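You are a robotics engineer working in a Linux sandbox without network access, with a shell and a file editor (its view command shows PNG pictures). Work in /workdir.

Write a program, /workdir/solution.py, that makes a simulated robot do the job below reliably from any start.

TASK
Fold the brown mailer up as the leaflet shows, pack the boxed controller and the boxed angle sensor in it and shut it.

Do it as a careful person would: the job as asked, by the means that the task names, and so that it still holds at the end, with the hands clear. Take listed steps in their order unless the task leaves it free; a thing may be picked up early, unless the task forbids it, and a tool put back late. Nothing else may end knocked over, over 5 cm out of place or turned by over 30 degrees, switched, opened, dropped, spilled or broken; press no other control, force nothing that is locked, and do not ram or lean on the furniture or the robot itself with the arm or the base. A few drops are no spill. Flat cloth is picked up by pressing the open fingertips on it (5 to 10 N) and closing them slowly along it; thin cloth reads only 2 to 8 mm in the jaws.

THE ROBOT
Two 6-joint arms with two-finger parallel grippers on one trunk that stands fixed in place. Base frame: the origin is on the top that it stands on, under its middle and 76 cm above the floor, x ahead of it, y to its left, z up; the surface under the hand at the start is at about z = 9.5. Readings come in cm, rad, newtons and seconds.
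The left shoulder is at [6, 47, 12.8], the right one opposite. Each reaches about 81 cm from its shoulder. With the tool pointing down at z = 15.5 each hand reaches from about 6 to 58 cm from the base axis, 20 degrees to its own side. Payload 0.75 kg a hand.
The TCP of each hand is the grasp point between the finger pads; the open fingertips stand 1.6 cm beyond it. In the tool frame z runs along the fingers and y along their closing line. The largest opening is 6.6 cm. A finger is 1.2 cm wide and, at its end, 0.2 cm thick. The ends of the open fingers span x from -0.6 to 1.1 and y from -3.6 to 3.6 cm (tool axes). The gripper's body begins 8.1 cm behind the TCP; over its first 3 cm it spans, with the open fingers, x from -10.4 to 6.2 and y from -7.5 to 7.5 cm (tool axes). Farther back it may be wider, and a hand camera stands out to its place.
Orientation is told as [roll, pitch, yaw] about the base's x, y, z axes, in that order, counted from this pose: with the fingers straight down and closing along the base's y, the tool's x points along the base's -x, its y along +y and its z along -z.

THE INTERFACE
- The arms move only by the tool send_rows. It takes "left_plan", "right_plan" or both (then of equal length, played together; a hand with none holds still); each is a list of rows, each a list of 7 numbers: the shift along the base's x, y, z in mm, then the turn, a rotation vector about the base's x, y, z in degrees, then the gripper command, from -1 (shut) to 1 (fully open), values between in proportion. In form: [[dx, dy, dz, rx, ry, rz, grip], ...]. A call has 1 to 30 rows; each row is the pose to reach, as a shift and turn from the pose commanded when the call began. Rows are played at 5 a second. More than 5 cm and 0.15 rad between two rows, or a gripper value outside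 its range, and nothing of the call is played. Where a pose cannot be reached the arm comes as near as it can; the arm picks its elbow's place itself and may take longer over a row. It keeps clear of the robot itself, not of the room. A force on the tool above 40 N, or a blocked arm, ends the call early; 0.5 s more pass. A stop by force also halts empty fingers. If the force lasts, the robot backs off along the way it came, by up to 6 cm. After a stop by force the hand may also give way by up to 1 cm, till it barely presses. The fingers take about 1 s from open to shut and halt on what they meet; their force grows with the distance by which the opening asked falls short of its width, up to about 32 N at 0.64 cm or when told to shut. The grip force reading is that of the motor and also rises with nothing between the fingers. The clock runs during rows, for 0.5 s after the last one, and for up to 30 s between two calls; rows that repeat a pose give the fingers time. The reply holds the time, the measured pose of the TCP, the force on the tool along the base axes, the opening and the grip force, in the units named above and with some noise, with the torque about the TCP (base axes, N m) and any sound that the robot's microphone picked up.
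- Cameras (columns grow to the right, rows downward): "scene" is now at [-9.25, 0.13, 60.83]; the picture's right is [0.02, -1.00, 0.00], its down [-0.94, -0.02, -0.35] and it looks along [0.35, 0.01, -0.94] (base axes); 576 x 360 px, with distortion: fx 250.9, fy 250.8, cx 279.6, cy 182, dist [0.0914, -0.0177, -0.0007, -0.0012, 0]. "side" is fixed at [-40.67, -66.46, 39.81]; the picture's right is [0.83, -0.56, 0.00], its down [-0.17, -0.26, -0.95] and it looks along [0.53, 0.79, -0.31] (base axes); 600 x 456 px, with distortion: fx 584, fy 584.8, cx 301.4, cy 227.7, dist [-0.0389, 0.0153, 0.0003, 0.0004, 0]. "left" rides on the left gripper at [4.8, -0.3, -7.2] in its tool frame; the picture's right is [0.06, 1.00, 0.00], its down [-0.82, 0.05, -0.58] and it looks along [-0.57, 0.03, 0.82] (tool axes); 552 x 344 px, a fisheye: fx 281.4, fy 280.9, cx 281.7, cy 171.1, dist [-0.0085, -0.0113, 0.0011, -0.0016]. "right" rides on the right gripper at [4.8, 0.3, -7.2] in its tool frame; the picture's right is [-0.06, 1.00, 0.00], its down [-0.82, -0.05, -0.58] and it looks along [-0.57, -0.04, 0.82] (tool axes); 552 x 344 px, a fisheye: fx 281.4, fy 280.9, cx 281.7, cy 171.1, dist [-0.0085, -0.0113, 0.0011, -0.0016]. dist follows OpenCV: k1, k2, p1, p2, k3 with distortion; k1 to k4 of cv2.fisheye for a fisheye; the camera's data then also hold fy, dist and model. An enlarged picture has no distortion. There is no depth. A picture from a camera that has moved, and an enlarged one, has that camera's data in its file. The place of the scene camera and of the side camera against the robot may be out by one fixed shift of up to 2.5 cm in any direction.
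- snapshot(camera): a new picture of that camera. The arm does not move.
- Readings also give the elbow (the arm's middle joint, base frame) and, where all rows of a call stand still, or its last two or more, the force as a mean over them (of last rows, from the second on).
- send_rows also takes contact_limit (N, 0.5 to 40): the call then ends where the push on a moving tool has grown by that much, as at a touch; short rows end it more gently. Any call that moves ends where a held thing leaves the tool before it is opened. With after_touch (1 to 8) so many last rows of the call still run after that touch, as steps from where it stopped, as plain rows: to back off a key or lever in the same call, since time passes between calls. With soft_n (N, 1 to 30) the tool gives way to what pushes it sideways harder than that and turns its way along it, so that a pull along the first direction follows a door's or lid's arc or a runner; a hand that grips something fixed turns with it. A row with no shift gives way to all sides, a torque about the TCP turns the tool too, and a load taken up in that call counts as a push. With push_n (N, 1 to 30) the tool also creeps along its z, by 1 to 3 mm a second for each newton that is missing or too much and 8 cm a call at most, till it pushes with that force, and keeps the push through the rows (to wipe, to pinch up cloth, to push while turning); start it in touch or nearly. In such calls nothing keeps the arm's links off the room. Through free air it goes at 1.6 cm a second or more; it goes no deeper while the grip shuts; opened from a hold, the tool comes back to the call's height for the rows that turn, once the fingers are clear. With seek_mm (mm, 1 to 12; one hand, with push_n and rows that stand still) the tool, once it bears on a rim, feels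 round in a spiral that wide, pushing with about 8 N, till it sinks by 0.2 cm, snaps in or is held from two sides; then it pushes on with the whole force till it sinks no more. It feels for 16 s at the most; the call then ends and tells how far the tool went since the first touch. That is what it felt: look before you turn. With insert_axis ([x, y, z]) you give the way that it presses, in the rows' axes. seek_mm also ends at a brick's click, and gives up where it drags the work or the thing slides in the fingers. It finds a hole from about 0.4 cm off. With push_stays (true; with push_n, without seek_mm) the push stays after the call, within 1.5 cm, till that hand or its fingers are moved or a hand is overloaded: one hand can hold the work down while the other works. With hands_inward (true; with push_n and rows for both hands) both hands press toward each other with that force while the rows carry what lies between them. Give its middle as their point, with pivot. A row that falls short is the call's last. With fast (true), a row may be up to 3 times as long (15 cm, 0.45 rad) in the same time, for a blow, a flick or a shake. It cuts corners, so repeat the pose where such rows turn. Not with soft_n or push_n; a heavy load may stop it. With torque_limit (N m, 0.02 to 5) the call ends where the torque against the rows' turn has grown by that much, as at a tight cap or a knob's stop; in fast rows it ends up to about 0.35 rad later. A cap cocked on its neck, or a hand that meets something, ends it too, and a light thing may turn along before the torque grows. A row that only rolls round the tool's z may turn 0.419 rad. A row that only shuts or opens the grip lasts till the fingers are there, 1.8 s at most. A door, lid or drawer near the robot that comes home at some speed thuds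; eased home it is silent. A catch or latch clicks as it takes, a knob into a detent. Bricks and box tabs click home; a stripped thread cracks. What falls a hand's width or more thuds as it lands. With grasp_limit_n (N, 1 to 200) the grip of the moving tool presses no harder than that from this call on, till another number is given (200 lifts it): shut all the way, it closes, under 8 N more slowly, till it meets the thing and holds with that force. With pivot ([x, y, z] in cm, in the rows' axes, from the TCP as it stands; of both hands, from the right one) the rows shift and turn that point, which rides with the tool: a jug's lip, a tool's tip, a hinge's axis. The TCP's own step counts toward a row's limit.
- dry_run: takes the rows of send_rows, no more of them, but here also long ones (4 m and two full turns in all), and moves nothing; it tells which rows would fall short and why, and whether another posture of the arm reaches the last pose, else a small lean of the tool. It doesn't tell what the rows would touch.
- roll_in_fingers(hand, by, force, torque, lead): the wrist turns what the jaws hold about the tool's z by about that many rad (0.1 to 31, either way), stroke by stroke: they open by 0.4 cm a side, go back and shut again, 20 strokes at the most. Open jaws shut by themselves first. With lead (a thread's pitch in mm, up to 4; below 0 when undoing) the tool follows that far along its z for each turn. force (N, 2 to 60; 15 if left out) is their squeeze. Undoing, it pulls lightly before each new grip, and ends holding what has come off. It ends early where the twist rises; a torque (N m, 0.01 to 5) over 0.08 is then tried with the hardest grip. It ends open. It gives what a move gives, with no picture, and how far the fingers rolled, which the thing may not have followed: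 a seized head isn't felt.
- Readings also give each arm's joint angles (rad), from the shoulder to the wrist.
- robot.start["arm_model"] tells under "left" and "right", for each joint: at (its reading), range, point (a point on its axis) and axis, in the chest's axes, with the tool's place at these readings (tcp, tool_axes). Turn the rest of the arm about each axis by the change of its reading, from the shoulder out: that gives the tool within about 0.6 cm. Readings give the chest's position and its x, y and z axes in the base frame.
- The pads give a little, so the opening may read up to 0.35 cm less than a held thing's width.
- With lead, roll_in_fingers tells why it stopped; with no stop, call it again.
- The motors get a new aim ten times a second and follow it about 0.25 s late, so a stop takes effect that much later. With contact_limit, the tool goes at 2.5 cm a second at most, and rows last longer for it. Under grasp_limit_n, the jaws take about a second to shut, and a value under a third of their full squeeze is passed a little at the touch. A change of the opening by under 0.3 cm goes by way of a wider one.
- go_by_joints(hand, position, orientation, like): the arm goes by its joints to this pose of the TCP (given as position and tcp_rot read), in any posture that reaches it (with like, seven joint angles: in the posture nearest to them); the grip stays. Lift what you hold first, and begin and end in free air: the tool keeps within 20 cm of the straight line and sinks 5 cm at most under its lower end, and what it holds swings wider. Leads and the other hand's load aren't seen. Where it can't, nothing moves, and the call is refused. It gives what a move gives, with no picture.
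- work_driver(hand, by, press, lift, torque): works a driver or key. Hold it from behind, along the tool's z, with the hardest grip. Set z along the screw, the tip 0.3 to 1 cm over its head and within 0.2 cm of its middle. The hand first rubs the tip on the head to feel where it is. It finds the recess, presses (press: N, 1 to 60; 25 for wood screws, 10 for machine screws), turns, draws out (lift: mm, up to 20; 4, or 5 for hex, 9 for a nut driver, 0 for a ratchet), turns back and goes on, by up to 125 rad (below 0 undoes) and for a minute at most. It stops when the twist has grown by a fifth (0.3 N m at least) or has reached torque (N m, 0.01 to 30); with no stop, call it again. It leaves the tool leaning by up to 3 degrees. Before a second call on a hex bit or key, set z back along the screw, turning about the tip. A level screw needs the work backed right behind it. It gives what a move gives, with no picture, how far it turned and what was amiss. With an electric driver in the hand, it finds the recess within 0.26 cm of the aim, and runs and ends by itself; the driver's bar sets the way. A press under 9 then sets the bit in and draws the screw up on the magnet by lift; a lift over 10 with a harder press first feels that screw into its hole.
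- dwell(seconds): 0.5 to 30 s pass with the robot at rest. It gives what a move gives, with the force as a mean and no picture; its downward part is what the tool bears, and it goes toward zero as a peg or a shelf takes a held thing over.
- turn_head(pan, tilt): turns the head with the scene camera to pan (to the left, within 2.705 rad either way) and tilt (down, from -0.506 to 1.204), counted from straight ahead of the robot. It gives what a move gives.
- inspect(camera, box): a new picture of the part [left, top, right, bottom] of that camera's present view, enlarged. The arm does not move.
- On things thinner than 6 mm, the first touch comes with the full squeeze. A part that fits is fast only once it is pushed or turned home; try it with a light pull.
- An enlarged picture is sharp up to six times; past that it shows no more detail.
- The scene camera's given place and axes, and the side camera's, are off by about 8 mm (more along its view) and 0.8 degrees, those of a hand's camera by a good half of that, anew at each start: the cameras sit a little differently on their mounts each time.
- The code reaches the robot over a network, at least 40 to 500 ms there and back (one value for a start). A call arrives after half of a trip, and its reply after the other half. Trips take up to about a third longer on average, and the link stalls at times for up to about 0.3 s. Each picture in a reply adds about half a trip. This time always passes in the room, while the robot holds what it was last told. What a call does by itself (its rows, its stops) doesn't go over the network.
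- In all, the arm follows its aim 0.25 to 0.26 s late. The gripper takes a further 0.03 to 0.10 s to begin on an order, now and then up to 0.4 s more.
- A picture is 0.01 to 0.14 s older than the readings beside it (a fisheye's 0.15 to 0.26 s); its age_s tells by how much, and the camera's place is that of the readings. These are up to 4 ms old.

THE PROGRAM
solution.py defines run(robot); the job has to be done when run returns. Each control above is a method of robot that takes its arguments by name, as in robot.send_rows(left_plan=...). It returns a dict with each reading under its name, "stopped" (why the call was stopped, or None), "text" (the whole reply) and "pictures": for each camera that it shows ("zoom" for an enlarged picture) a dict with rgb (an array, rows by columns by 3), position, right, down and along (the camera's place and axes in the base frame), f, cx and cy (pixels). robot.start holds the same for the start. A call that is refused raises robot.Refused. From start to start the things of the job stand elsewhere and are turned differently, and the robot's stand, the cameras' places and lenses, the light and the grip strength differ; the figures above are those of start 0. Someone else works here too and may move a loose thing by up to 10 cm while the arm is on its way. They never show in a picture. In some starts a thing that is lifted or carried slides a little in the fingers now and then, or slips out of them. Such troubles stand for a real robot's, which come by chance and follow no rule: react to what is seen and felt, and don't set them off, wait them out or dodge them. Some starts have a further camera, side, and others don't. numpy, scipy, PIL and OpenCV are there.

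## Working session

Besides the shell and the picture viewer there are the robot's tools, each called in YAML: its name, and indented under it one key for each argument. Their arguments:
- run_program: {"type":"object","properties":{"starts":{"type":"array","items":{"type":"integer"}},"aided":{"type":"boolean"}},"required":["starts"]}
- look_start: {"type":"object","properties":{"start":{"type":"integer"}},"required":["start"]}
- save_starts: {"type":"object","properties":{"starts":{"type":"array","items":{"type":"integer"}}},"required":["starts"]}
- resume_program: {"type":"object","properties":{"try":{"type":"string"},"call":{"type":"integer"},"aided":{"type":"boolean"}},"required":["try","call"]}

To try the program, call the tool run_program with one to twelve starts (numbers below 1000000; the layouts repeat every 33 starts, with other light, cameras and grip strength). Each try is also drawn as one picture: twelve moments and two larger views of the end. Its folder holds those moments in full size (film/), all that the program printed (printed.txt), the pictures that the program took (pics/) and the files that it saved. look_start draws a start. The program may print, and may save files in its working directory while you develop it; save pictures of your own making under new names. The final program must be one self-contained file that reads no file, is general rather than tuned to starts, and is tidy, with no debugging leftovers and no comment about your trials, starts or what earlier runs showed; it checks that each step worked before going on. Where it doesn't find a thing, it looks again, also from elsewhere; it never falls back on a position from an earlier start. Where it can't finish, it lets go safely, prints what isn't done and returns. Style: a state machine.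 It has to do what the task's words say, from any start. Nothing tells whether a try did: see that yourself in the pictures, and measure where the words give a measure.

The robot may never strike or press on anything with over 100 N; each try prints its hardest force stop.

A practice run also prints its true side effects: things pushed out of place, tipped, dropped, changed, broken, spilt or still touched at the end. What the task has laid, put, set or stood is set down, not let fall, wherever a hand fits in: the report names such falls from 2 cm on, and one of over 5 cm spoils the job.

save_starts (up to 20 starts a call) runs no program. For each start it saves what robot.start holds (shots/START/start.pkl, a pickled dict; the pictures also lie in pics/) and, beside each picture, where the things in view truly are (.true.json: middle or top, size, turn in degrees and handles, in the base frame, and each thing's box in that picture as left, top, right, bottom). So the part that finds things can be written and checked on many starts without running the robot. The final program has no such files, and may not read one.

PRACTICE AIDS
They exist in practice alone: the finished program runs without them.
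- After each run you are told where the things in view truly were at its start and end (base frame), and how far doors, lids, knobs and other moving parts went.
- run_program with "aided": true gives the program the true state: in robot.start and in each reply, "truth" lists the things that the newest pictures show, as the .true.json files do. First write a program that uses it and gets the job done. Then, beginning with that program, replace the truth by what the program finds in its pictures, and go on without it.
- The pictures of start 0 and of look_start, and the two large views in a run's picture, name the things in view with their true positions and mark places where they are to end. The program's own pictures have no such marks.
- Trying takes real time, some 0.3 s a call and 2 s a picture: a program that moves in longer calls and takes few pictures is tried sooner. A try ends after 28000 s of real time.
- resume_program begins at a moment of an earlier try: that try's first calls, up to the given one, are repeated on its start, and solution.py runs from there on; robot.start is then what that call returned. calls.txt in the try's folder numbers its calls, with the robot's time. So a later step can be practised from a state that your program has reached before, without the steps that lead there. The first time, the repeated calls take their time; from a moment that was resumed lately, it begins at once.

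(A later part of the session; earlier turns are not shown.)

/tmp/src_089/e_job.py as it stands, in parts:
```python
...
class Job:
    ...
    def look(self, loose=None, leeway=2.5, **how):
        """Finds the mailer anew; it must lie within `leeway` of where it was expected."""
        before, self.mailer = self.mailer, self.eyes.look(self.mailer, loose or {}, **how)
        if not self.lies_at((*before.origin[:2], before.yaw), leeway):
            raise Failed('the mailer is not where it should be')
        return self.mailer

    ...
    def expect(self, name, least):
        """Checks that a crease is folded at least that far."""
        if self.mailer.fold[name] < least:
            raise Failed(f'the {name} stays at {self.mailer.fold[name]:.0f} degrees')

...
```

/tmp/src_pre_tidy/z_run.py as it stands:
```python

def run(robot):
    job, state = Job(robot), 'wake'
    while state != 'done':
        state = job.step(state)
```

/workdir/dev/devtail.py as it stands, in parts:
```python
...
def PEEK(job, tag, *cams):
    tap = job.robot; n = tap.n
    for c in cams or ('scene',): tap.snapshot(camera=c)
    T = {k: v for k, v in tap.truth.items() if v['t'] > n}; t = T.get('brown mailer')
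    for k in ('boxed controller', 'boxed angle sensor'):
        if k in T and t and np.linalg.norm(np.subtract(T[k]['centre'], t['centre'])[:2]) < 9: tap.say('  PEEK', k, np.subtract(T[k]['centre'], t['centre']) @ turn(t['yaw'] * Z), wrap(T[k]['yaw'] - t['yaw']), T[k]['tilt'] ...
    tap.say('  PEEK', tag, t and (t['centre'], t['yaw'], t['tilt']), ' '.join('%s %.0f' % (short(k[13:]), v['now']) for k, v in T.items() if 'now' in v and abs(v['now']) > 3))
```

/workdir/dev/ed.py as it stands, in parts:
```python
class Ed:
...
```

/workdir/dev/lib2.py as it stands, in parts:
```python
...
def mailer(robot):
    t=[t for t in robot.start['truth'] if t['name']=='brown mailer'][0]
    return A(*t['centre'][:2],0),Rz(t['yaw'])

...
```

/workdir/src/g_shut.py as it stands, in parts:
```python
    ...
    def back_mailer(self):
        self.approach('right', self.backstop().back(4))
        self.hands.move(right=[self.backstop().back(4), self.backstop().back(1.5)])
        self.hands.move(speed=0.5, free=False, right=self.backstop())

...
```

```bash
cd /workdir && cat src/e_job.py
```

```text
# ---------------------------------------------------------------- the job

HIGH = 24.0  # a fingertip this high clears the upright lid
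SHUT = -0.7  # the opening that gives the full squeeze
PARKED = {'left': Pose(vec(19, 31, HIGH), tool_axes(-Z, -Y), OPEN),
          'right': Pose(vec(14, -17, 22), tool_axes(-Z, X), OPEN)}
HUB = vec(13, -15, 12)  # open space in which the right hand can turn
SHELF = (19.5, 24.5)  # the x at which the shelf begins, and the x that the hand's body stays short of
PACKING = (13, 11.8, 20)  # x, y and yaw of the mailer while it is packed
SHUTTING = (14, 14.5, 168)  # and while it is shut
LOOKOUT = Pose(vec(14, -3, 12), tool_axes(slant(90, 20), Y), OPEN)
FINGER_RIM = np.array([(x, y, -6.5) for x in (-2.3, 2.3) for y in (-5.9, 5.9)])
HAND_RIM = np.array([(-11.3, 2.3, -12), (-11.3, -2.3, -12), (5.8, 0, -9.7), (0, 7.5, -10), (0, -7.5, -10)])
BERTHS = {'controller': 1.2, 'angle sensor': -3.0}  # the u at which each parcel is set down

# The states from which the job can be taken up again: what is done from there, and the folds that may be in doubt.
CHECKPOINTS = {
    'wake': ('find the mailer', ()),
    'survey': ('find the mailer', ()),
    'bring_to_edge': ('fold the front wall', ('front wall',)),
    'turn_to_back': ('fold the back wall', ('back wall', 'front wall')),
    'turn_to_side': ('fold the side walls',
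                     ('{} inner wall', '{} outer wall', '{} front ear', '{} back ear', 'front wall')),
    'turn_to_pack': ('pack both boxed parts', ()),
    'hold_tuck': ('fold the wings and the tuck flap', ('{} lid wing', 'tuck flap')),
    'lean_lid': ('shut the lid', ('lid', 'tuck flap')),
}

# The views of the blank that each hand takes: heading and tilt of the fingers, and heading of the hand's bulk.
SURVEY = {'left': ((0, 0, -90), (-10, 35, 180), (-20, 35, 60), (0, 0, 0)),
          'right': ((90, 10, 90), (100, 35, 0), (80, 35, 170))}


class Job:
    """The states of the job. Each is a method that does one step, checks it and gives the name of the next state.

    wake, survey
    bring_to_edge, raise_front, crease_front, turn_to_back, fold_back
    for each side: turn_to_side, hold_for_side, fold_ear, raise_side, straighten_back, roll_side, lock_side, check_side
    turn_to_pack, and for each parcel: take_stock, (make_room,) pick, place
    hold_tuck, choose_wing and fold_wing for each wing, fold_tuck, lean_lid, press_lid
    after a failed step: recover, or give_up
    """

    def __init__(self, robot):
        self.robot = robot
        self.hands = Hands(robot)
        self.eyes = Eyes(robot, self.hands)
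        self.mailer = None
        self.edge = None
        self.hold = None
        self.side = 'left'
        self.ears = []
        self.unpacked = list(PARCELS)
        self.load = None
        self.source = None
        self.checkpoint = 'wake'
        self.tries = collections.Counter()

    def step(self, state):
        """Runs a state. One that fails leads to a retreat, a fresh look and another try from the last checkpoint."""
        if state in CHECKPOINTS:
            self.checkpoint = state
        try:
            return getattr(self, state)()
        except (Failed, self.robot.Refused) as trouble:
            print(f'{state}: {trouble}')
            SAY('FAILED', state, trouble)
            return 'recover' if self.may_try('recover', 5) else 'give_up'

    def may_try(self, what, limit):
        """Counts one more try of something at this stage of the job, and tells whether that is within the limit."""
        key = (what, self.checkpoint, self.side, len(self.unpacked))
        self.tries[key] += 1
        return self.tries[key] <= limit

    def look(self, loose=None, leeway=2.5, **how):
        """Finds the mailer anew; it must lie within `leeway` of where it was expected."""
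        before, self.mailer = self.mailer, self.eyes.look(self.mailer, loose or {}, **how)
        if not self.lies_at((*before.origin[:2], before.yaw), leeway):
            raise Failed('the mailer is not where it should be')
        return self.mailer

    def lies_at(self, station, leeway=2.0):
        """Whether the mailer lies at a station (x, y, yaw)."""
        distance, angle = np.linalg.norm(self.mailer.origin[:2] - station[:2]), abs(wrap(self.mailer.yaw - station[2]))
        return distance < leeway and angle < 4 * leeway

    def expect(self, name, least):
        """Checks that a crease is folded at least that far."""
        if self.mailer.fold[name] < least:
            raise Failed(f'the {name} stays at {self.mailer.fold[name]:.0f} degrees')

    def retreat(self, hand):
        """Frees a hand of the mailer, draws it clear and parks it."""
        arm = self.hands[hand]
        with contextlib.suppress(Failed):
            if self.hold and self.hold[0] == hand:
                self.let_go()
            elif arm.aim.tip[2] < 20:
                pose = self.within_reach(hand, arm.pose.opened(arm.aim.opening))
                packing = hand == 'right' and self.checkpoint == 'turn_to_pack'
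                if arm.width > 0.07 and not packing:
                    pose = pose.opened(OPEN)
                elif arm.width > arm.aim.opening + 0.3 and not self.load:
                    pose = pose.opened(min(OPEN, arm.width + 1))
                clear = pose.shifted(6 * Z) if packing else pose.back(5)
                self.hands.move(speed=1.5, free=False, **{hand: [pose, self.within_reach(hand, clear)]})
        with contextlib.suppress(Failed):
            self.rise(hand)
        self.hands.reset(hand)
        self.park(hand)

    def recover(self):
        """Clears both hands, looks anew and goes back to the last checkpoint."""
        if self.load and not self.has_load():
            self.load = self.hands.holder = None
        for hand in sorted(HANDS, key=lambda hand: self.hands.holder == hand):
            self.retreat(hand)
        if self.checkpoint not in ('wake', 'survey'):
            self.look({name.format(self.side): 15 for name in CHECKPOINTS[self.checkpoint][1]}, np.inf)
        return self.checkpoint

    def give_up(self):
        """Tells what is not done, lets go of the mailer and puts a held parcel back."""
        tasks = [task for task, _ in CHECKPOINTS.values()]
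        print('Not done:', ', '.join(dict.fromkeys(tasks[list(CHECKPOINTS).index(self.checkpoint):])))
        for hand in HANDS:
            with contextlib.suppress(Failed, self.robot.Refused):
                self.retreat(hand)
        if self.load and self.has_load():
            with contextlib.suppress(Failed, self.robot.Refused):
                self.relay(self.source.back(9).opened(self.hands['right'].aim.opening))
                self.set_down(self.source)
        return 'done'

    def rise(self, hand):
        self.hands.move(speed=3.5, **{hand: self.above(hand, self.hands[hand].aim)})

    def above(self, hand, pose):
        """The pose lifted clear of the mailer, and straightened or drawn toward the shoulder if the arm needs that."""
        pose = pose.at_height(max(pose.tip[2], HIGH if hand == 'left' else 14))
        if hand == 'left':
            pose = pose.shifted(max(0, 17 - pose.tip[1], 17 - pose.back(12).tip[1]) * Y)
        for _ in range(40):
            joints = self.hands[hand].joints_for(pose)
            if np.linalg.norm(pose.back(21.6).tip - SHOULDER[hand]) > 58.5:
                pose = pose.shifted(0.5 * SIDES[hand] * -Y)
            elif joints is None or joints[4] > JOINT_HIGH[4] - 0.08:
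                pose = pose.turned(turn(2 * unit(np.cross(Z, pose.axes[:, 2]))), pose.tip)
        return pose

    def within_reach(self, hand, pose):
        """The pose, leant about its tip toward the shoulder as far as the arm needs that."""
        for _ in range(30):
            wrist = pose.back(21.6).tip - SHOULDER[hand]
            if np.linalg.norm(wrist) > 59.3:
                pose = pose.turned(turn(unit(np.cross(pose.axes[:, 2], wrist))), pose.tip)
        return pose

    def park(self, hand):
        opening = self.hands[hand].aim.opening if hand == 'right' and self.load else OPEN
        self.approach(hand, PARKED[hand].opened(opening))

    def wake(self):
        """Draws both hands back, out of the way of the head camera."""
        for hand in HANDS:
            self.hands.reset(hand)
        self.hands.move(speed=3.5, **{hand: self.hands[hand].aim.shifted(-7 * X + Z) for hand in HANDS})
        self.hands.travel(**PARKED)
        return 'survey'

    def find_blank(self):
        """The flat blank, an enlarged view of it, and that view put in its true place; looks from several angles."""
        eyes = self.eyes
        eyes.scene_fix = (np.zeros(3), np.zeros(3))
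        for pan, aside in ((0.15, 0), (0.35, 8), (0, 8)):
            self.hands.take(self.robot.turn_head(pan=pan, tilt=1.2))
            if aside:
                self.hands.travel(left=PARKED['left'].shifted(aside * vec(0.5, 1, 0.8)))
            blank = search(Mailer((10, 20), -90), eyes.wide(), 20, 180)
            close = eyes.close(np.array([blank.at(u, v) for u in (-22, 0, 22) for v in ((-6, 6) if u else (-13, 28))]))
            placed, _, agree, share = eyes.place_camera(blank, close, blank.origin, [np.zeros(3)])
            if share > 0.7 and agree > 150:
                return blank, close, placed
        raise Failed('the flat blank is not to be found')

    def survey(self):
        """Uses the flat blank as the target by which to calibrate the cameras and the arms."""
        eyes = self.eyes
        blank, close, placed = self.find_blank()
        shots, shifts, middle = [], {hand: [] for hand in HANDS}, blank.at(0, 4) * [1, 1, 0]
        for hand in HANDS:
            for toward, tilt, bulk in SURVEY[hand]:
                self.hands.travel(**{hand: self.viewpoint(hand, middle, tool_axes(slant(toward, tilt), level(bulk)))})
                arm, given = self.hands[hand], eyes.snapshot(hand)
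                shift = mount_shift(given, *forward(hand, arm.joints))
                shifts[hand] += [] if shift is None else [shift]
                pose = arm.pose
                guess = eyes.mounted(hand, given, arm.joints, arm.zero, eyes.mount[hand])
                rolls = [angle * pose.axes[:, 2] for angle in (0, -6, 6)]
                seen, covariance, agree, share = eyes.place_camera(blank, guess, pose.tip, rolls)
                if share > 0.7 and agree > 70:
                    weight = np.linalg.cholesky(np.linalg.inv(covariance + np.diag([0.06] * 3 + [0.25] * 3) ** 2)).T
                    shots.append((hand, arm.joints, given, seen, pose.tip, weight))
            self.park(hand)
        if min(sum(shot[0] == hand for shot in shots) for hand in HANDS) < 2:
            raise Failed('the hands did not get a good view of the blank')
        self.mailer = eyes.solve(blank, (close, placed), shots, shifts)
        self.look(leeway=0.4)
        self.edge = table_edge(eyes.wide())
        return 'bring_to_edge'

    def viewpoint(self, hand, target, axes):
        """A pose within reach from which the hand's camera looks at the target, or as near to it as may be."""
        sight = axes @ unit(vec(-0.45, 0, 0.9))
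        tip = target + 13 * sight / sight[2]
        tip[:2] = np.clip(tip[:2], (-8, 14), (22, 28)) if hand == 'left' else np.clip(tip[:2], (12, -5), (17, 14))
        pose = Pose(tip, axes, OPEN)
        while np.linalg.norm(pose.back(21.6).tip - SHOULDER[hand]) > 57:
            pose = pose.shifted(-Y)
        return pose

    # ---- holding the mailer

    def approach(self, hand, pose):
        """Goes over the mailer to a pose beside or above it."""
        self.rise(hand)
        route = self.hands.swing(hand, self.above(hand, pose))
        self.hands.move(speed=5, hold=1, fast=True, **{hand: [self.above(hand, step) for step in route]})

    def wall_pose(self, mailer, name, along, bulk, lean=0, depth=3.0):
        """The pose that holds a standing wall from above, `along` its top from the middle."""
        axes, _ = mailer.frames()[name]
        if name == 'front wall':
            tip, down, run = mailer.on(name, along, -HALF_DEPTH - WALL + depth), axes[:, 1], axes[:, 0]
        elif name == 'tuck flap':
            tip, down, run = mailer.on(name, along, TUCK_HINGE + TUCK - depth), -axes[:, 1], axes[:, 0]
        else:
            s = SIDES[name.split()[0]]
            tip, down, run = mailer.on(name, s * (SIDE_HINGE + WALL - depth), along, 0.28), -s * axes[:, 0], axes[:, 1]
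        return Pose(tip, tool_axes(cos(lean) * down + sin(lean) * run, bulk * run), SHUT)

    def take_hold(self, hand, name, along, bulk, lean=0, depth=3.0):
        """Grips a standing wall from above."""
        def pose():
            return self.wall_pose(self.mailer, name, along, bulk, lean, depth)

        def over():
            return self.within_reach(hand, pose().back(5).opened(3.6))

        self.approach(hand, over())
        self.look()
        self.mailer.fold['front wall'] = max(52, self.mailer.fold['front wall'])
        self.hands.move(speed=1.5, hold=1, **{hand: [over(), pose().opened(3.6)]})
        self.hands.move(hold=2, free=False, **{hand: pose()})
        self.note_hold(hand, name)

    def note_hold(self, hand, name):
        """Checks that a hand has card between its fingers, and notes where it holds it."""
        SHOW('hold', hand)
        if self.hands[hand].width < 0.07:
            raise Failed(f'the {hand} hand has not got the {name}')
        axes, origin = self.mailer.frames()[name]
        pose = self.hands[hand].pose
        self.hands.holder = hand
        self.hold = (hand, name, Pose((pose.tip - origin) @ axes, axes.T @ pose.axes, SHUT))

    def holding(self, mailer):
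        """Where the holding hand must be for the mailer to lie like this."""
        _, name, local = self.hold
        axes, origin = mailer.frames()[name]
        return Pose(origin + axes @ local.tip, axes @ local.axes, SHUT)

    def carry(self, path, speed=2.0):
        """Leads the holding hand so that the mailer goes through these placings."""
        self.hands.move(speed=speed, free=False, **{self.hold[0]: [self.holding(mailer) for mailer in path]})
        self.mailer = path[-1]

    def slide(self, *stations, lift=0.15):
        """Slides the held mailer to the last station (x, y, yaw, front wall's fold), by way of those still ahead."""
        def lying(station, lift):
            return self.mailer.placed(*station[:3], lift).folded({'front wall': station[3]})

        end = stations[-1][2]
        middle = (stations[0][2] + end) / 2
        here = vec(*self.mailer.origin[:2], middle + wrap(self.mailer.yaw - middle), self.mailer.fold['front wall'])
        path = []
        for station in [station for station in stations if abs(station[2] - end) < abs(here[2] - end) + 15]:
            station = np.r_[station, here[len(station):]]
            count = int(abs(station - here)[2:].max() / 5) + 1
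            path += [lying(here + (station - here) * k / count, lift) for k in range(count + 1)]
< truncated lines 293-402 >
... 1) else 'fold_back'

    def fold_back(self):
        """The right hand pins a side flap; the left one swings the lid over and presses the back wall's crease in."""
        def pin():
            return Pose(self.mailer.at(-16.5, 2.5, 0.2), tool_axes(slant(138, 38), level(48)), SHUT)

        def behind(angle, v, tilt):
            ahead = self.mailer.yaw - 90
            tip = self.mailer.folded({'back wall': angle}).on('back wall', -3, v, -0.5)
            return Pose(tip, tool_axes(slant(ahead, tilt), level(ahead)), SHUT)

        def at_lid(angle):
            return behind(angle, 24, np.interp(angle, (70, 140), (45, 10)))

        def at_wall(angle):
            return behind(angle, 10.2, np.interp(angle, (95, 140), (55, 10)))

        first = self.mailer.fold['back wall'] - 11

        def outside():
            return behind(first, 28.5, 45) if first < 20 else at_lid(first - 8)

        self.approach('left', outside())
        self.approach('right', pin())
        self.look()
        self.press('right', pin(), 0.9)
        self.hands.move(speed=3.5, left=[outside().shifted(self.mailer.along(0, 1, 7)), outside()])
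        self.hands.move(speed=1.8, free=False, hold=1, left=[at_lid(angle) for angle in np.r_[first:146:5]])
        self.mailer = self.mailer.folded({'back wall': 136, 'lid': 9})
        self.look({'back wall': 8, 'lid': 8, 'tuck flap': 6})
        sliding = [at_lid(144), behind(141, 19, 10), behind(140, 14, 10), at_wall(140)]
        self.hands.move(speed=1.2, free=False, left=sliding)
        self.hands.move(speed=0.3, free=False, left=[at_wall(angle) for angle in (148, 157)])
        SHOW('crease', 'left')
        depth = 0
        while self.hands['left'].pose.tip[2] > 2.4 and depth < 3 and self.hands['left'].force[2] < 32:
            depth += min(0.5, self.hands['left'].pose.tip[2] - 2.15)
            self.hands.move(speed=0.25, free=False, left=self.pressing('left', at_wall(157), depth))
            SHOW('crease', 'left')
        ears = ('left back ear', 'right back ear')
        self.mailer = self.mailer.folded({'back wall': 91, 'lid': 0, 'tuck flap': 0, **dict.fromkeys(ears, -27)})
        easing = [at_wall(angle) for angle in np.r_[156:84:-8]]
        self.hands.move(speed=1.5, free=False, left=easing + [at_wall(84).back(4)])
        self.hands.move(free=False, right=pin().shifted(4 * Z))
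        self.park('right')
        self.hands.move(speed=3.5, left=self.hands['left'].aim.shifted(self.mailer.along(0, 2.5, 0)))
        self.rise('left')
        self.look({'back wall': 10, 'front wall': 12, 'lid': 5, 'tuck flap': 4, **dict.fromkeys(ears, 9)})
        self.expect('back wall', 76)
        return 'turn_to_side'

    # ---- the side walls

    def turn_to_side(self):
        """Turns the side that is to be folded toward the left hand."""
        if self.side == 'left':
            self.bring(('front wall', 3, -1), (8.5, 18, 40, 82), (8.8, 15.2, -14, 78))
        else:
            self.bring(('left outer wall', -1, -1, 6),
                       (9.5, 20.5, -10), (9, 21, 30), (11.5, 20, 70), (10.5, 15, 120), (10.8, 10.4, 153))
        return 'check_side' if self.mailer.fold[f'{self.side} outer wall'] > 78 else 'hold_for_side'

    def hold_for_side(self):
        """The right hand takes the mailer and bears it down on the table, so that it does not swivel when pushed."""
        if self.side == 'left':
            self.take_hold('right', 'front wall', 6, 1, -8, 2.5)
            self.slide((9, 16.9, -12, 82))
        else:
            self.take_hold('right', 'left outer wall', -2, -1, 0, 3.3)
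            self.slide((10.5, 10.6, 152))
        pose = self.pressing('right', self.hands['right'].aim, 1.1)
        if self.side == 'right':
            pose = pose.turned(turn(self.mailer.along(0, 4)), pose.tip)
        self.hands.move(speed=0.5, free=False, right=pose)
        SHOW('bear', 'right')
        self.look({'front wall': 5})
        if self.mailer.fold[f'{self.side} outer wall'] >= 25:
            return 'straighten_back'
        self.ears = ['front', 'back']
        return 'fold_ear'

    def come_to(self, pose):
        """Brings the left hand to a pose in free air: straight if it is at work nearby, else from above."""
        if self.hands['left'].aim.tip[2] > 20:
            self.approach('left', pose)
        self.hands.move(speed=3, left=pose)

    def ear_pose(self, wall, angle):
        """The shut hand with its fingertips on an ear's outer face; they climb, so that the ear does not dig in."""
        s, k = SIDES[self.side], 1 if wall == 'back' else -1
        tip = self.mailer.at(s * (EAR_HINGE + 3.1 * cos(angle) + 0.4 * sin(angle)),
                             k * (HALF_DEPTH - 3.1 * sin(angle) + 0.4 * cos(angle)),
                             np.interp(angle, (20, 120), (0.9, 1.7)))
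        swing = np.interp(angle, (50, 130), (0, 22 if wall == 'back' else -10))
        fingers = slant(heading(self.mailer.along(-s * cos(swing), sin(swing))), 54)
        return Pose(tip, tool_axes(fingers, self.mailer.along(0, 0.2 * (wall == 'front'), 1)), SHUT)

    def fold_ear(self):
        """Pushes the next ear in, far enough for it to stay across the mailer's open end."""
        arm, wall = self.hands['left'], self.ears[0]
        name, away = f'{self.side} {wall} ear', self.mailer.along(SIDES[self.side] * 4.5, 0, 2.5)
        rest = min(0, self.mailer.fold[name])
        start = self.ear_pose(wall, rest - 35).shifted(self.mailer.along(0, rest / 40 * (1 if wall == 'front' else -1)))
        self.come_to(start.shifted(away))
        self.hands.move(speed=3, left=start)
        folding = [self.ear_pose(wall, angle) for angle in np.linspace(rest - 15, 167, 13)]
        self.hands.move(speed=0.8, free=False, hold=1, left=folding)
        SHOW('ear', 'left')
        missed = np.linalg.norm((arm.pose.tip - arm.aim.tip)[:2]) > 0.6
        self.hands.move(speed=1.2, free=False, left=[self.ear_pose(wall, angle) for angle in np.r_[140:59:-20]]
                        + [self.ear_pose(wall, 60).shifted(away)])
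        self.mailer = self.mailer.folded({name: 20 if missed else 82})
        self.look({name: 20, f'{wall} wall': 5}, hands=['left'])
        if (not missed and self.mailer.fold[name] > 62) or not self.may_try('ear', 4):
            self.ears.pop(0)
        return 'fold_ear' if self.ears else 'raise_side'

    def across(self, inner, outer):
        """The pose with its two fingertips at these points (u, w) of the side in hand, leaning away from the lid."""
        s = SIDES[self.side]
        tilt = np.degrees(np.arctan2(inner[1] - outer[1], outer[0] - inner[0]))
        v, lean = (-1.0, 11) if self.side == 'left' else (0.4, np.interp(tilt, (28, 45), (27, 8)))
        inner, outer = self.mailer.at(s * inner[0], v, inner[1]), self.mailer.at(s * outer[0], v, outer[1])
        fingers = self.mailer.along(-s * sin(tilt) * cos(lean), sin(lean), -cos(tilt) * cos(lean))
        return Pose((inner + outer) / 2, tool_axes(fingers, self.mailer.along(0, s)), np.linalg.norm(inner - outer))

    def raise_side(self):
        """Lifts the mailer a little to get a finger under the side flap, and swings that flap upright."""
        def scoop(u, w):
            return self.across((u - OPEN * cos(45), w + OPEN * sin(45)), (u, w))

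        def arc(angle):
            return scoop(SIDE_HINGE + 11 * cos(angle) + 0.1 * sin(angle), 11 * sin(angle) - 0.1 * cos(angle))

        down = self.hands['right'].aim
        if self.hands['left'].aim.tip[2] > 20:
            self.approach('left', scoop(23, 10))
        self.hands.move(speed=3.5, left=Pose(scoop(23, 10).tip, self.hands['left'].aim.axes, SHUT))
        self.hands.travel(left=scoop(23, 10))
        self.hands.move(speed=3.5, left=scoop(23, 0.9))
        tipped = down.turned(turn(self.mailer.along(0, -12)), self.mailer.at(-SIDE_HINGE, 0, 1)).shifted(2.6 * Z)
        self.hands.move(speed=1, free=False, right=down.shifted(5 * Z) if self.side == 'left' else tipped)
        self.hands.move(speed=1.5, free=False, left=[scoop(19.3, 0.9), scoop(19.1, 2.2)])
        self.hands.move(speed=1, free=False, right=down)
        self.hands.move(speed=1.5, free=False, left=[arc(angle) for angle in np.r_[15:104:8]])
        SHOW('up')
        self.hands.move(speed=2, free=False, left=[arc(angle) for angle in np.r_[85:34:-10]] + [arc(35).back(5)])
        self.mailer = self.mailer.folded({f'{self.side} outer wall': 42})
        self.look({f'{self.side} outer wall': 20, 'back wall': 6}, hands=['left'])
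        self.expect(f'{self.side} outer wall', 25)
        return 'straighten_back'

    def straighten_back(self):
        """Nudges the lid forward by its wing, for a back wall that leans outward lifts its ear into the roll's way."""
        axes, v = self.across((0, 1), (1, 0)).axes, 7.6

        def at(u, v, w):
            return Pose(self.mailer.at(u, v, w), axes, SHUT)

        if self.side == 'left' and self.mailer.fold['back wall'] < 85:
            self.come_to(at(-17, 0, 13))
            self.hands.move(speed=3, left=[at(-16, 10.5, 13), at(-10.5, 10.5, 11)])
            for _ in range(5):
                self.hands.move(speed=0.8, free=False, left=[at(-10.5, v, 11), at(-10.5, 10.5, 11)])
                self.mailer = self.mailer.folded({'back wall': 85})
                angle = self.look({'back wall': 6, 'left outer wall': 9}).fold['back wall']
                if angle > 85.5:
                    break
                v -= (87.5 - angle) / 3.3
            self.hands.move(speed=3, left=[at(-16, 10.5, 13), at(-19, 2, 13)])
        return 'roll_side'

    def on_flap(self, outer, top, inner, reach=18.4):
        """The point (u, w) on the back of the inner wall, with the side's three creases at these angles."""
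        side, s = self.side, SIDES[self.side]
        mailer = self.mailer.folded({f'{side} outer wall': outer, f'{side} wall top': top, f'{side} inner wall': inner})
        local = (mailer.on(f'{side} inner wall', s * reach, 0, -0.2) - mailer.origin) @ mailer.axes
        return vec(s * local[0], local[2])

    def pinch(self, u, w):
        """One fingertip at (u, w) inside the mailer, and the other at the outer face of the upright side wall."""
        return self.across((u, w), (SIDE_HINGE + 0.15, w + 0.08 * (SIDE_HINGE + 0.15 - u)))

    def roll_side(self):
        """One finger rolls the flap over the ears and leads its edge down, while the other backs the outer wall."""
        side, fold = self.side, self.mailer.fold
        first, curl = max(6, fold[f'{side} outer wall'] - 16), fold[f'{side} wall top'] + fold[f'{side} inner wall']

        def push(outer, top, inner, tilt):
            point = self.on_flap(outer, max(top, curl - inner), inner)
            opening = np.clip((SIDE_HINGE + 0.45 - point[0]) / cos(tilt), 0.3, OPEN)
            return self.across(point, point + opening * vec(cos(tilt), -sin(tilt)))

        def cup(outer):
            point = vec(SIDE_HINGE + 4.2 * cos(outer) + 0.15 * sin(outer), 4.2 * sin(outer) - 0.15 * cos(outer))
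            return self.across(point + OPEN * vec(-cos(45), sin(45)), point)

        def straddle(inner, reach, height):
            return self.across(self.on_flap(90, 90, inner, reach), (SIDE_HINGE + 0.15, height))

        if curl < 50:
            raising = [push(angle, 0, 0, 45) for angle in np.linspace(first, 82, 6)]
            rolling = [push(92, 5, 5, 45), push(92, 30, 6, 45), push(92, 55, 7, 42), push(92, 80, 8, 36)]
        else:
            raising, rolling = [cup(angle) for angle in np.linspace(first, 82, 6)], []
        self.come_to(raising[0].shifted(self.mailer.along(SIDES[side] * 5.5 * cos(first), 0, 4.5 * sin(first))))
        self.hands.move(speed=1.5, left=raising[0])
        self.hands.move(speed=1, free=False, left=raising[1:])
        if side == 'left':
            upright = turn((fold['front wall'] - 89.5) * self.mailer.along(1, 0))
            pose = self.hands['right'].aim.turned(upright, self.mailer.at(0, -HALF_DEPTH, -1.1))
            self.hands.move(speed=0.5, free=False, right=self.within_reach('right', pose))
        self.hands.move(speed=1, free=False, left=rolling + [straddle(10, 18.4, 3.2)])
        if side == 'right':
            self.let_go()
            self.park('right')
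        self.hands.heard = ''
        self.hands.move(speed=1, free=False, left=[straddle(25, 19, 3), straddle(40, 19.6, 2.4), straddle(55, 20, 1.7)])
        closing = ((5.2, 1.4), (5.8, 1.5), (6.3, 1.9), (6.8, 2.4), (7.3, 2.8))
        self.hands.move(speed=1, free=False, left=[self.pinch(*point) for point in closing])
        parts = ('outer wall', 'wall top', 'inner wall', 'front ear', 'back ear')
        self.mailer = self.mailer.folded({'front wall': 87, **{f'{side} {part}': 90 for part in parts}})
        return 'lock_side'

    def lock_side(self):
        """Squeezes the doubled wall and draws it down until its tab clicks into the floor, then presses it home."""
        arm, grip = self.hands['left'], self.pinch(7.7, 2.8)
        if arm.aim.tip[2] > 20:
            self.come_to(grip.opened(3.6).back(5.5))
            self.hands.move(speed=1, free=False, left=grip.opened(3.6))
        self.hands.move(speed=1, free=False, hold=2, left=grip.opened(0.55))
        SHOW('squeezed', 'left')
        thickness = arm.width
        if not 0.6 < thickness < 1.1:
            raise Failed(f'the {self.side} wall is not doubled')
        for squeeze in (0.23, 0.29, 0.18, 0.33):
            if 'click' in self.hands.heard:
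                break
            firm = grip.opened(thickness - squeeze)
            self.hands.move(speed=1, free=False, hold=2, left=[grip.opened(1), firm])
            self.hands.move(speed=0.5, free=False, hold=1, left=self.pressing('left', firm, 1.5))
            SHOW('dragged', 'left')
            self.hands.move(free=False, left=[arm.pose.opened(firm.opening), arm.pose.opened(1)])
        top = arm.pose.opened(SHUT).at_height(CARD / 2 + WALL + 0.1).shifted(self.mailer.along(0, -0.6))
        over = top.shifted(1.5 * Z)
        self.hands.move(speed=1.5, free=False, left=[arm.pose.opened(3), over.opened(3)])
        self.hands.move(hold=2, left=over)
        self.hands.move(speed=0.5, free=False, hold=2, left=top.shifted(-0.5 * Z))
        SHOW('pressed', 'left')
        self.hands.move(free=False, left=[over, over.back(4)])
        self.rise('left')
        if self.hold:
            self.let_go()
            self.park('right')
        return 'check_side'

    def check_side(self):
        """Sees that the side wall stands and that its tab has clicked, and goes on to the next side."""
        self.look({f'{self.side} outer wall': 10, 'front wall': 9, 'back wall': 9})
        self.expect(f'{self.side} outer wall', 78)
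        if 'click' not in self.hands.heard and self.may_try('lock', 2):
            return 'lock_side'
        if self.side == 'right':
            return 'turn_to_pack'
        self.side = 'right'
        self.hands.heard = ''
        return 'turn_to_side'
```

```bash
cd /workdir && python3 - <<'EOF'
import sys
sys.path.insert(0,'dev')
from ed import Ed
e=Ed('src/g_shut.py')
e("        SHOW('refolded'); PEEK(self, 'refolded')\n","        SHOW('refolded')\n")
e("""    def back_mailer(self):
""","""    def back_mailer(self):
        \"\"\"Sets the right hand behind the mailer.\"\"\"
""")
e("""        self.look({'lid': 12, 'tuck flap': 12})
        return 'lean_lid'

    def lean_lid""","""        self.look({'lid': 12, 'tuck flap': 12})
        self.expect('tuck flap', 35)
        return 'lean_lid'

    def lean_lid""")
e=Ed('src/e_job.py')
e("fold_tuck, lean_lid, press_lid","fold_tuck, (refold_tuck,) lean_lid, press_lid")
EOF
cat dev/ed.py; cat dev/build.py; grep -n "PEEK" src/*.py; sed -n 290,405p src/e_job.py
```

```text
class Ed:
    def __init__(s,p='/workdir/src/e_job.py'): s.p=p; s.s=open(p).read()
    def __call__(s,a,b):
        assert s.s.count(a)==1,(s.s.count(a),a); s.s=s.s.replace(a,b); open(s.p,'w').write(s.s)
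    def between(s,a,b,new):
        assert s.s.count(a)==1,(s.s.count(a),a); i=s.s.index(a); j=s.s.index(b,i+1) if b else len(s.s); s.s=s.s[:i]+new+s.s[j:]; open(s.p,'w').write(s.s)
"""build.py [final] [STOP=state] [RESUME=run] [STATE=state] [OUT=path] [X=extra file]"""
import sys,glob
def build(final=False,STOP=None,RESUME=None,STATE=None,OUT='/workdir/solution.py',X=None):
    s='\n'.join(open(f).read() for f in sorted(glob.glob('/workdir/src/*.py')))
    if final: s=''.join(l for l in s.splitlines(True) if not l.strip().startswith(('SAY(','SHOW(')))
    else: s+=open('/workdir/dev/devtail.py').read()+'STOP=%r; RESUME=%r; STATE=%r\n'%(STOP,RESUME,STATE)+(open(X).read() if X else '')
    open(OUT,'w').write(s)
if __name__=='__main__': build('final' in sys.argv,**dict(a.split('=') for a in sys.argv[1:] if '=' in a))
            station = np.r_[station, here[len(station):]]
            count = int(abs(station - here)[2:].max() / 5) + 1
            path += [lying(here + (station - here) * k / count, lift) for k in range(count + 1)]
            here = station
        self.carry(path + [lying(here, 0)])

    def bring(self, grip, *stations, lift=0.15):
        """Has the left hand put the mailer at the last station, unless it lies there already."""
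        while self.hold or not self.lies_at(stations[-1]):
            if not self.may_try('bring', 8):
                raise Failed('the mailer does not go where it is led')
            if not self.hold:
                self.take_hold('left', *grip)
            self.slide(*stations, lift=lift)
            self.let_go()
            self.park('left')
            self.look({'front wall': 12, 'back wall': 4, 'lid': 4, 'tuck flap': 4})

    def let_go(self):
        """Stops bearing down, opens the holding hand and lifts it clear."""
        hand = self.hold[0]
        arm = self.hands[hand]
        pose = self.within_reach(hand, arm.aim.shifted(max(0, arm.pose.tip[2] - arm.aim.tip[2]) * Z))
        self.hands.holder = self.hold = None
        clear = self.within_reach(hand, pose.opened(4.4).back(5.5))
        self.hands.move(free=False, **{hand: [pose, pose.opened(1.2), pose.opened(2), pose.opened(4.4), clear]})
        self.rise(hand)

    def pressing(self, hand, pose, depth):
        """The aim at which the soft arm presses straight down at this pose, giving by that much."""
        return pose.shifted(depth * (0.45 * unit((SHOULDER[hand] - pose.tip) * [1, 1, 0]) - Z))

    def press(self, hand, pose, depth):
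        """Comes down on card that lies on the table until the arm gives by about that much."""
        arm = self.hands[hand]
        self.hands.move(**{hand: pose.shifted(1.2 * Z)})
        for _ in range(4):
            self.hands.move(speed=0.5, free=False, hold=1, **{hand: pose.shifted(-depth * Z)})
            SHOW('press', hand)
            if arm.pose.tip[2] - arm.aim.tip[2] > 0.55 * depth:
                return
            pose = pose.shifted(-0.15 * Z)
        raise Failed(f'the {hand} hand felt nothing under it')

    # ---- front and back wall

    def front_grip(self):
        return -3.0 if self.mailer.yaw > -90 else 3.0

    def way_to_edge(self):
        """The shift that puts the blank's front wall over the table's edge, within the left hand's reach."""
        return vec(self.edge, 20, CARD / 2) - self.mailer.at(self.front_grip(), -6.4)

    def bring_to_edge(self):
        """Drags the blank under a fingertip until its front wall juts over the table's edge."""
        way = self.way_to_edge()
        if self.mailer.fold['front wall'] > 42:
            return 'crease_front'
        if abs(way[0]) < 1.2 * abs(sin(self.mailer.yaw)) and abs(way[1]) < 3:
            return 'raise_front'
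        if not self.may_try('drag', 8):
            raise Failed('the blank does not go where it is dragged')
        arm, axes = self.hands['left'], tool_axes(-Z, -Y)
        self.approach('left', Pose(self.mailer.at(0, 3.5, 0.1), axes, SHUT))
        self.look()
        self.press('left', Pose(self.mailer.at(0, 3.5, 0.1), axes, SHUT), 0.25)
        way = self.way_to_edge()
        start, end = arm.aim.shifted(max(0, arm.force[2] - 17) / 90 * Z), arm.aim.shifted(way + 0.5 * unit(way))
        self.hands.move(speed=1.2, free=False, hold=1, left=[start, end])
        SHOW('dragged', 'left')
        self.mailer = self.mailer.placed(*(self.mailer.origin + way)[:2], self.mailer.yaw)
        self.hands.move(free=False, left=end.shifted(-0.5 * unit(way) + 2 * Z))
        self.rise('left')
        self.look(leeway=np.inf)
        return 'bring_to_edge'

    def raise_front(self):
        """Takes the overhanging front wall and turns it upright."""
        u = self.front_grip()

        def grip():
            return self.wall_pose(self.mailer.folded({'front wall': 45}), 'front wall', u, 1)

        def beside(v):
            return Pose(self.mailer.at(u, v, 0.2), grip().axes, OPEN)

        self.approach('left', beside(-10.8))
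        self.look()
        if abs(self.way_to_edge()[0]) > 1.8:
            return 'bring_to_edge'
        self.hands.move(left=[beside(-10.8).shifted(6 * Z), beside(-10.8)])
        self.hands.move(speed=1, free=False, hold=3, left=[beside(-7.1), grip().opened(0.8), grip()])
        self.mailer = self.mailer.folded({'front wall': 45})
        self.note_hold('left', 'front wall')
        flat = self.mailer.placed(*self.mailer.origin[:2], self.mailer.yaw, 0.6)
        self.carry([flat.folded({'front wall': angle}) for angle in range(45, 91, 5)])
        self.look({'front wall': 4}, held=True)
        self.note_hold('left', 'front wall')
        return 'crease_front'

    def crease_front(self):
        """Bends the front wall well past upright, since it springs back."""
        if not self.hold:
            self.take_hold('left', 'front wall', 0, 1)
        self.slide((3, 19.5, 0), (3, 19.5, -90), (3, 19.5, -90, 141), (3, 19.5, -90, 100))
        return 'turn_to_back'

    def turn_to_back(self):
        """Turns the mailer so that its lid lies toward the robot."""
        self.bring(('front wall', 0, 1), (3, 19.5, -90), (3, 19.5, 30, 100), (min(9.5, self.edge + 22), 22.5, 90, 68))
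        if self.mailer.fold['back wall'] > 76:
            return 'turn_to_side'
        return 'crease_front' if self.mailer.fold['front wall'] < 50 and self.may_try('crease', 1) else 'fold_back'

    def fold_back(self):
        """The right hand pins a side flap; the left one swings the lid over and presses the back wall's crease in."""
```

```bash
cd /workdir && cat src/f_pack.py src/z_run.py
```

```text
    # ---- packing

    def turn_to_pack(self):
        """Brings the open mailer to where the right hand can reach into it."""
        self.bring(('tuck flap', 0, -1), (12, 17, 152), (12, 17, 20), PACKING, lift=0.4)
        return 'place' if self.load else 'take_stock'

    def take_stock(self):
        """Sees that what was packed lies inside, and that the first parcel is clear of the second one's berth."""
        if len(self.unpacked) == len(PARCELS):
            return 'pick'
        self.park('right')
        self.look()
        packed = {name: self.find_inside(name) for name in PARCELS if name not in self.unpacked}
        self.unpacked = [name for name in PARCELS
                         if name not in packed or (not packed[name] and self.find_outside(name))]
        if not self.unpacked:
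            return 'hold_tuck'
        first = packed.get('controller')
        in_the_way = first and ((first.corners - self.mailer.origin) @ self.mailer.axes[:, 0]).min() < -0.5
        return 'make_room' if in_the_way and self.may_try('spread', 2) else 'pick'

    def find_inside(self, name):
        """A parcel as the head sees it on the floor of the mailer, or None."""
        view = self.eyes.close(np.array([self.mailer.at(u, v) for u in (-9, 9) for v in (-6, 6)]))
        parcel = find_parcel(name, view, self.mailer.at(0, 0, CARD / 2), 5, self.mailer)
        return parcel if parcel and self.mailer.encloses(parcel.top) else None

    def find_outside(self, name):
        """A parcel as the head sees it on the table: on the right, or else beside the mailer."""
        view = self.eyes.wide()
        parcel = (find_parcel(name, view, vec(6, -16, TRAY), 19)
                  or find_parcel(name, view, vec(10, 10, 0), 13, self.mailer))
        return parcel if parcel and not self.mailer.encloses(parcel.top) else None

    def relay(self, goal):
        """Takes the right hand to a pose by way of the open space between post and shelf, where it does its turning."""
        def at_hub(pose):
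            swivel = heading(HUB - SHOULDER['right']) - heading(pose.tip - SHOULDER['right'])
            return Pose(HUB, turn(swivel * Z) @ pose.axes, goal.opening)

        for pose in (at_hub(self.hands['right'].aim), at_hub(goal), goal):
            self.hands.travel(right=pose)

    def grasp(self, parcel, bulk, lean=0):
        """The pose that holds a parcel by its long sides, with the hand's bulk toward the end nearer to `bulk`."""
        end = parcel.axes[:, 0] * np.sign(parcel.axes[:, 0] @ bulk)
        tip = parcel.top + (parcel.size[0] / 2 - 2.6) * end - 0.95 * Z
        pose = Pose(tip, tool_axes(slant(heading(-end), 4), end), OPEN)
        overlap = (pose.tip + FINGER_RIM @ pose.axes.T)[:, 0].max() - (SHELF[1] - 0.8)
        return pose.turned(turn((np.clip(7 * overlap, 0, 11) * -np.sign(end[1]) or lean) * end), tip)

    def room(self, parcel, pose):
        """How far the right hand keeps from things on the shelf, the post, its own base and its roll's limit."""
        joints = self.hands['right'].joints_for(pose)
        if joints is None:
            return -np.inf
        rim, shelf = (pose.tip + HAND_RIM @ pose.axes.T)[:, :2], np.clip(parcel.corners[:, 0].max() + 4, *SHELF)
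        return min(shelf + 2 - rim[:, 0].max(),
                   np.linalg.norm(rim, axis=1).min() - 3.8,
                   np.linalg.norm(rim - SHOULDER['right'][:2], axis=1).min() - 6.5,
                   40 * (JOINT_HIGH[5] - 0.04 - abs(joints[5])))

    def hover(self, parcel):
        """Looks at a parcel from close above; gives it as seen there, and the roomiest grasp that the arm can reach."""
        ways = [(sign * parcel.axes[:, 0], lean) for sign in (1, -1) for lean in (0, 7, -7, 12, -12)]
        rooms = [2.5 * np.tanh(self.room(parcel, self.grasp(parcel, *way)) / 2.5) - abs(way[1]) / 3.5 for way in ways]
        SAY('  room', np.array(rooms))
        side = seen = None
        for bulk, lean in (ways[i] for i in np.argsort(rooms)[::-1]):
            grip = self.grasp(parcel, bulk, lean)
            if self.room(parcel, grip) < -1.5:
                continue
            if side is None or side @ bulk < 0:
                side = bulk
                self.relay(grip.shifted(-4 * bulk).at_height(12.5 if parcel.top[0] > 12 else 9))
                seen = find_parcel(parcel.name, self.eyes.from_hand('right'), parcel.top * [1, 1, 0] + TRAY * Z, 4)
                if not seen or np.linalg.norm(seen.top - parcel.top) > 2.5:
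                    raise Failed(f'the boxed {parcel.name} is not where it was')
            grip = self.grasp(seen, bulk, lean)
            if self.hands.reaches('right', grip.shifted(-0.2 * Z)):
                return seen, grip
        raise Failed(f'the boxed {parcel.name} lies where the hand cannot get at it')

    def seek(self, name):
        """Looks for a parcel from the hand, in several places over the right of the table."""
        for x, y, bulk in ((14, -14, 150), (14, -26, 180), (12, -22, 0), (13, -8, 60)):
            self.relay(Pose(vec(x, y, 14), tool_axes(-Z, level(bulk)), OPEN))
            parcel = find_parcel(name, self.eyes.from_hand('right'), vec(x, y, TRAY) + 8 * level(bulk), 14)
            if parcel:
                return parcel
        raise Failed(f'the boxed {name} is not to be found')

    def pick(self):
        """Finds the next parcel, grips it and lifts it."""
        name, arm = self.unpacked[0], self.hands['right']
        parcel = self.find_outside(name)
        if not parcel and self.find_inside(name):
            self.unpacked.remove(name)
            return 'take_stock'
        seen, grip = self.hover(parcel or self.seek(name))
        self.hands.move(hold=1, right=[grip.back(9), grip.back(2.4)])
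        self.hands.move(speed=0.6, free=False, hold=2, right=grip)
        SHOW('down', 'right')
        if arm.pose.tip[2] > grip.tip[2] + 0.6:
            raise Failed(f'the fingers came down on the boxed {name}')
        self.hands.move(free=False, hold=2, right=[grip.opened(seen.size[1] - 0.2), grip.opened(seen.size[1] - 1)])
        SHOW('gripped', 'right')
        self.load = Parcel(name, (seen.top - arm.pose.tip) @ arm.pose.axes * [1, 0, 1], arm.pose.axes.T @ seen.axes)
        self.check_load()
        self.hands.holder, self.source = 'right', grip
        self.hands.move(speed=1.5, free=False, right=arm.aim.back(9))
        return 'place'

    def has_load(self):
        return abs(self.hands['right'].width - self.load.size[1] + 0.1) < 0.45

    def check_load(self):
        if not self.has_load():
            raise Failed(f'the right hand has not got the boxed {self.load.name}')

    def loaded(self, pose):
        """The parcel in the right hand, with that hand at this pose."""
        return Parcel(self.load.name, pose.tip + pose.axes @ self.load.top, pose.axes @ self.load.axes)

    def weigh_up_load(self):
        """Sees how the parcel now sits between the fingers."""
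        self.check_load()
        pose, view = self.hands['right'].pose, self.eyes.from_hand('right')
        found = self.loaded(pose)
        seatings = [found.moved(depth * Z).moved(rotation_vector=tilt * Y)
                    for depth in (-0.8, -0.4, 0, 0.4) for tilt in range(-24, 25, 6)]
        score, found = best_match(seatings, view, (2, 0.1), 0.1)
        SAY('  load', round(float(score), 2), (found.top - self.loaded(pose).top) @ found.axes, turn_vector(self.loaded(pose).axes.T @ found.axes))
        if score > 0.3:
            self.load = Parcel(found.name, (found.top - pose.tip) @ pose.axes, pose.axes.T @ found.axes)

    def inside(self, u, v, w, opening):
        """The right hand in the mailer, its jaws closing across it, leaning so as to clear both lid and front wall."""
        lean = np.interp(v, (-2, 0.5), (3, 17))
        axes = tool_axes(slant(self.mailer.yaw + 90, lean), self.mailer.along(0, -1))
        return Pose(self.mailer.at(u, v, w), axes, opening)

    def set_down(self, pose):
        """Lowers the parcel till it bears, with the hand at about this pose, and lets go of it."""
        arm = self.hands['right']
        pose = pose.opened(arm.aim.opening)
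        lowering = [pose.shifted(height * Z) for height in (5, 1, 0.5, 0, -0.5)]
        self.hands.move(speed=0.8, free=False, hold=1, right=lowering)
        SHOW('set down', 'right')
        self.check_load()
        if arm.pose.tip[2] > pose.tip[2] + 1.2:
            raise Failed(f'the boxed {self.load.name} came down on something')
        free = pose.at_height(arm.pose.tip[2]).opened(self.load.size[1] + 0.45)
        self.load = self.hands.holder = None
        self.hands.move(free=False, hold=2, right=[free.opened(pose.opening), free])
        clear = self.within_reach('right', free.shifted(8.5 * Z))
        self.hands.move(speed=1.5, free=False, right=[free.shifted(2 * Z), clear])

    def place(self):
        """Carries the held parcel to its berth in the mailer and sets it down."""
        name, arm = self.load.name, self.hands['right']
        u, squeeze = BERTHS[name], arm.aim.opening

        def down():
            pose = self.inside(u, -1, 1.15, squeeze)
            middle = (self.loaded(pose).corners.mean(0) - self.mailer.origin) @ self.mailer.axes
            return self.inside(u, np.clip(-0.7 - middle[1], -2, 0.8), 1.15, squeeze)

        self.relay(self.within_reach('right', down().shifted(9.5 * Z)))
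        self.look()
        self.weigh_up_load()
        self.hands.move(hold=1, right=self.within_reach('right', down().shifted(8.5 * Z)))
        self.set_down(down())
        self.unpacked.remove(name)
        return 'take_stock'

    def make_room(self):
        """Spreads the fingers between the first parcel and the far side wall, which shoves that parcel aside."""
        def low(opening):
            return self.inside(-2.7, 0.9, 1.0, opening)

        self.relay(self.within_reach('right', low(0.2).shifted(8 * Z)))
        self.look()
        self.hands.move(hold=1, right=self.within_reach('right', low(0.2).shifted(7 * Z)))
        self.hands.move(speed=1, free=False, right=low(0.2))
        self.hands.move(free=False, hold=1, right=[low(opening) for opening in np.linspace(0.7, 4.2, 8)])
        SHOW('spread', 'right')
        self.hands.move(speed=1.5, free=False, right=[low(3.3), self.within_reach('right', low(3.3).shifted(9 * Z))])
        return 'take_stock'

def run(robot):
    """Steps through the states of the job until it is done or given up."""
    job, state = Job(robot), 'wake'
    while state != 'done':
        state = job.step(state)
```

```bash
cd /workdir && python3 dev/build.py final && python3 -m py_compile solution.py && wc solution.py && awk 'length>120' solution.py | head; grep -n -i "SAY\|SHOW\|PEEK\|truth\|open(\|pickle\|import" solution.py; (python3 -m pyflakes solution.py 2>&1 | head); ls; ls -d tries/* runs/* 2>/dev/null | tail -3
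```

```text
 1935 11471 98081 solution.py
6:import collections
7:import contextlib
8:import copy
9:import re
11:import cv2
12:import numpy as np
13:from scipy.optimize import least_squares
14:from scipy.spatial.transform import Rotation
268:    """The mailer's edges that a view should show, and where the picture has them."""
540:    """By how much a reply says that a row fell short."""
740:        """Shifts the parcel within the plane of its top to where a view best shows its colour and its edges.
753:        shown = view.inside(pixels)
755:            shown &= first_hit(stacked_frames(mailer), view.position, points.reshape(-1, 3)).reshape(shown.shape) > 0.98
758:            sums = cv2.integral(np.dstack([values * shown + 0.1 * ~shown, shown + 0.25 * ~shown]))
816:        """A hand camera's view, put where the joint zeros and the camera's mount say that it truly is."""
909:            raise Failed('the pictures do not show the mailer as it should be')
python3.13: No module named pyflakes
__pycache__
dev
pics
runs
shots
solution.py
src
start0
xp
runs/092_start113
runs/093_start113
runs/094_start113
```

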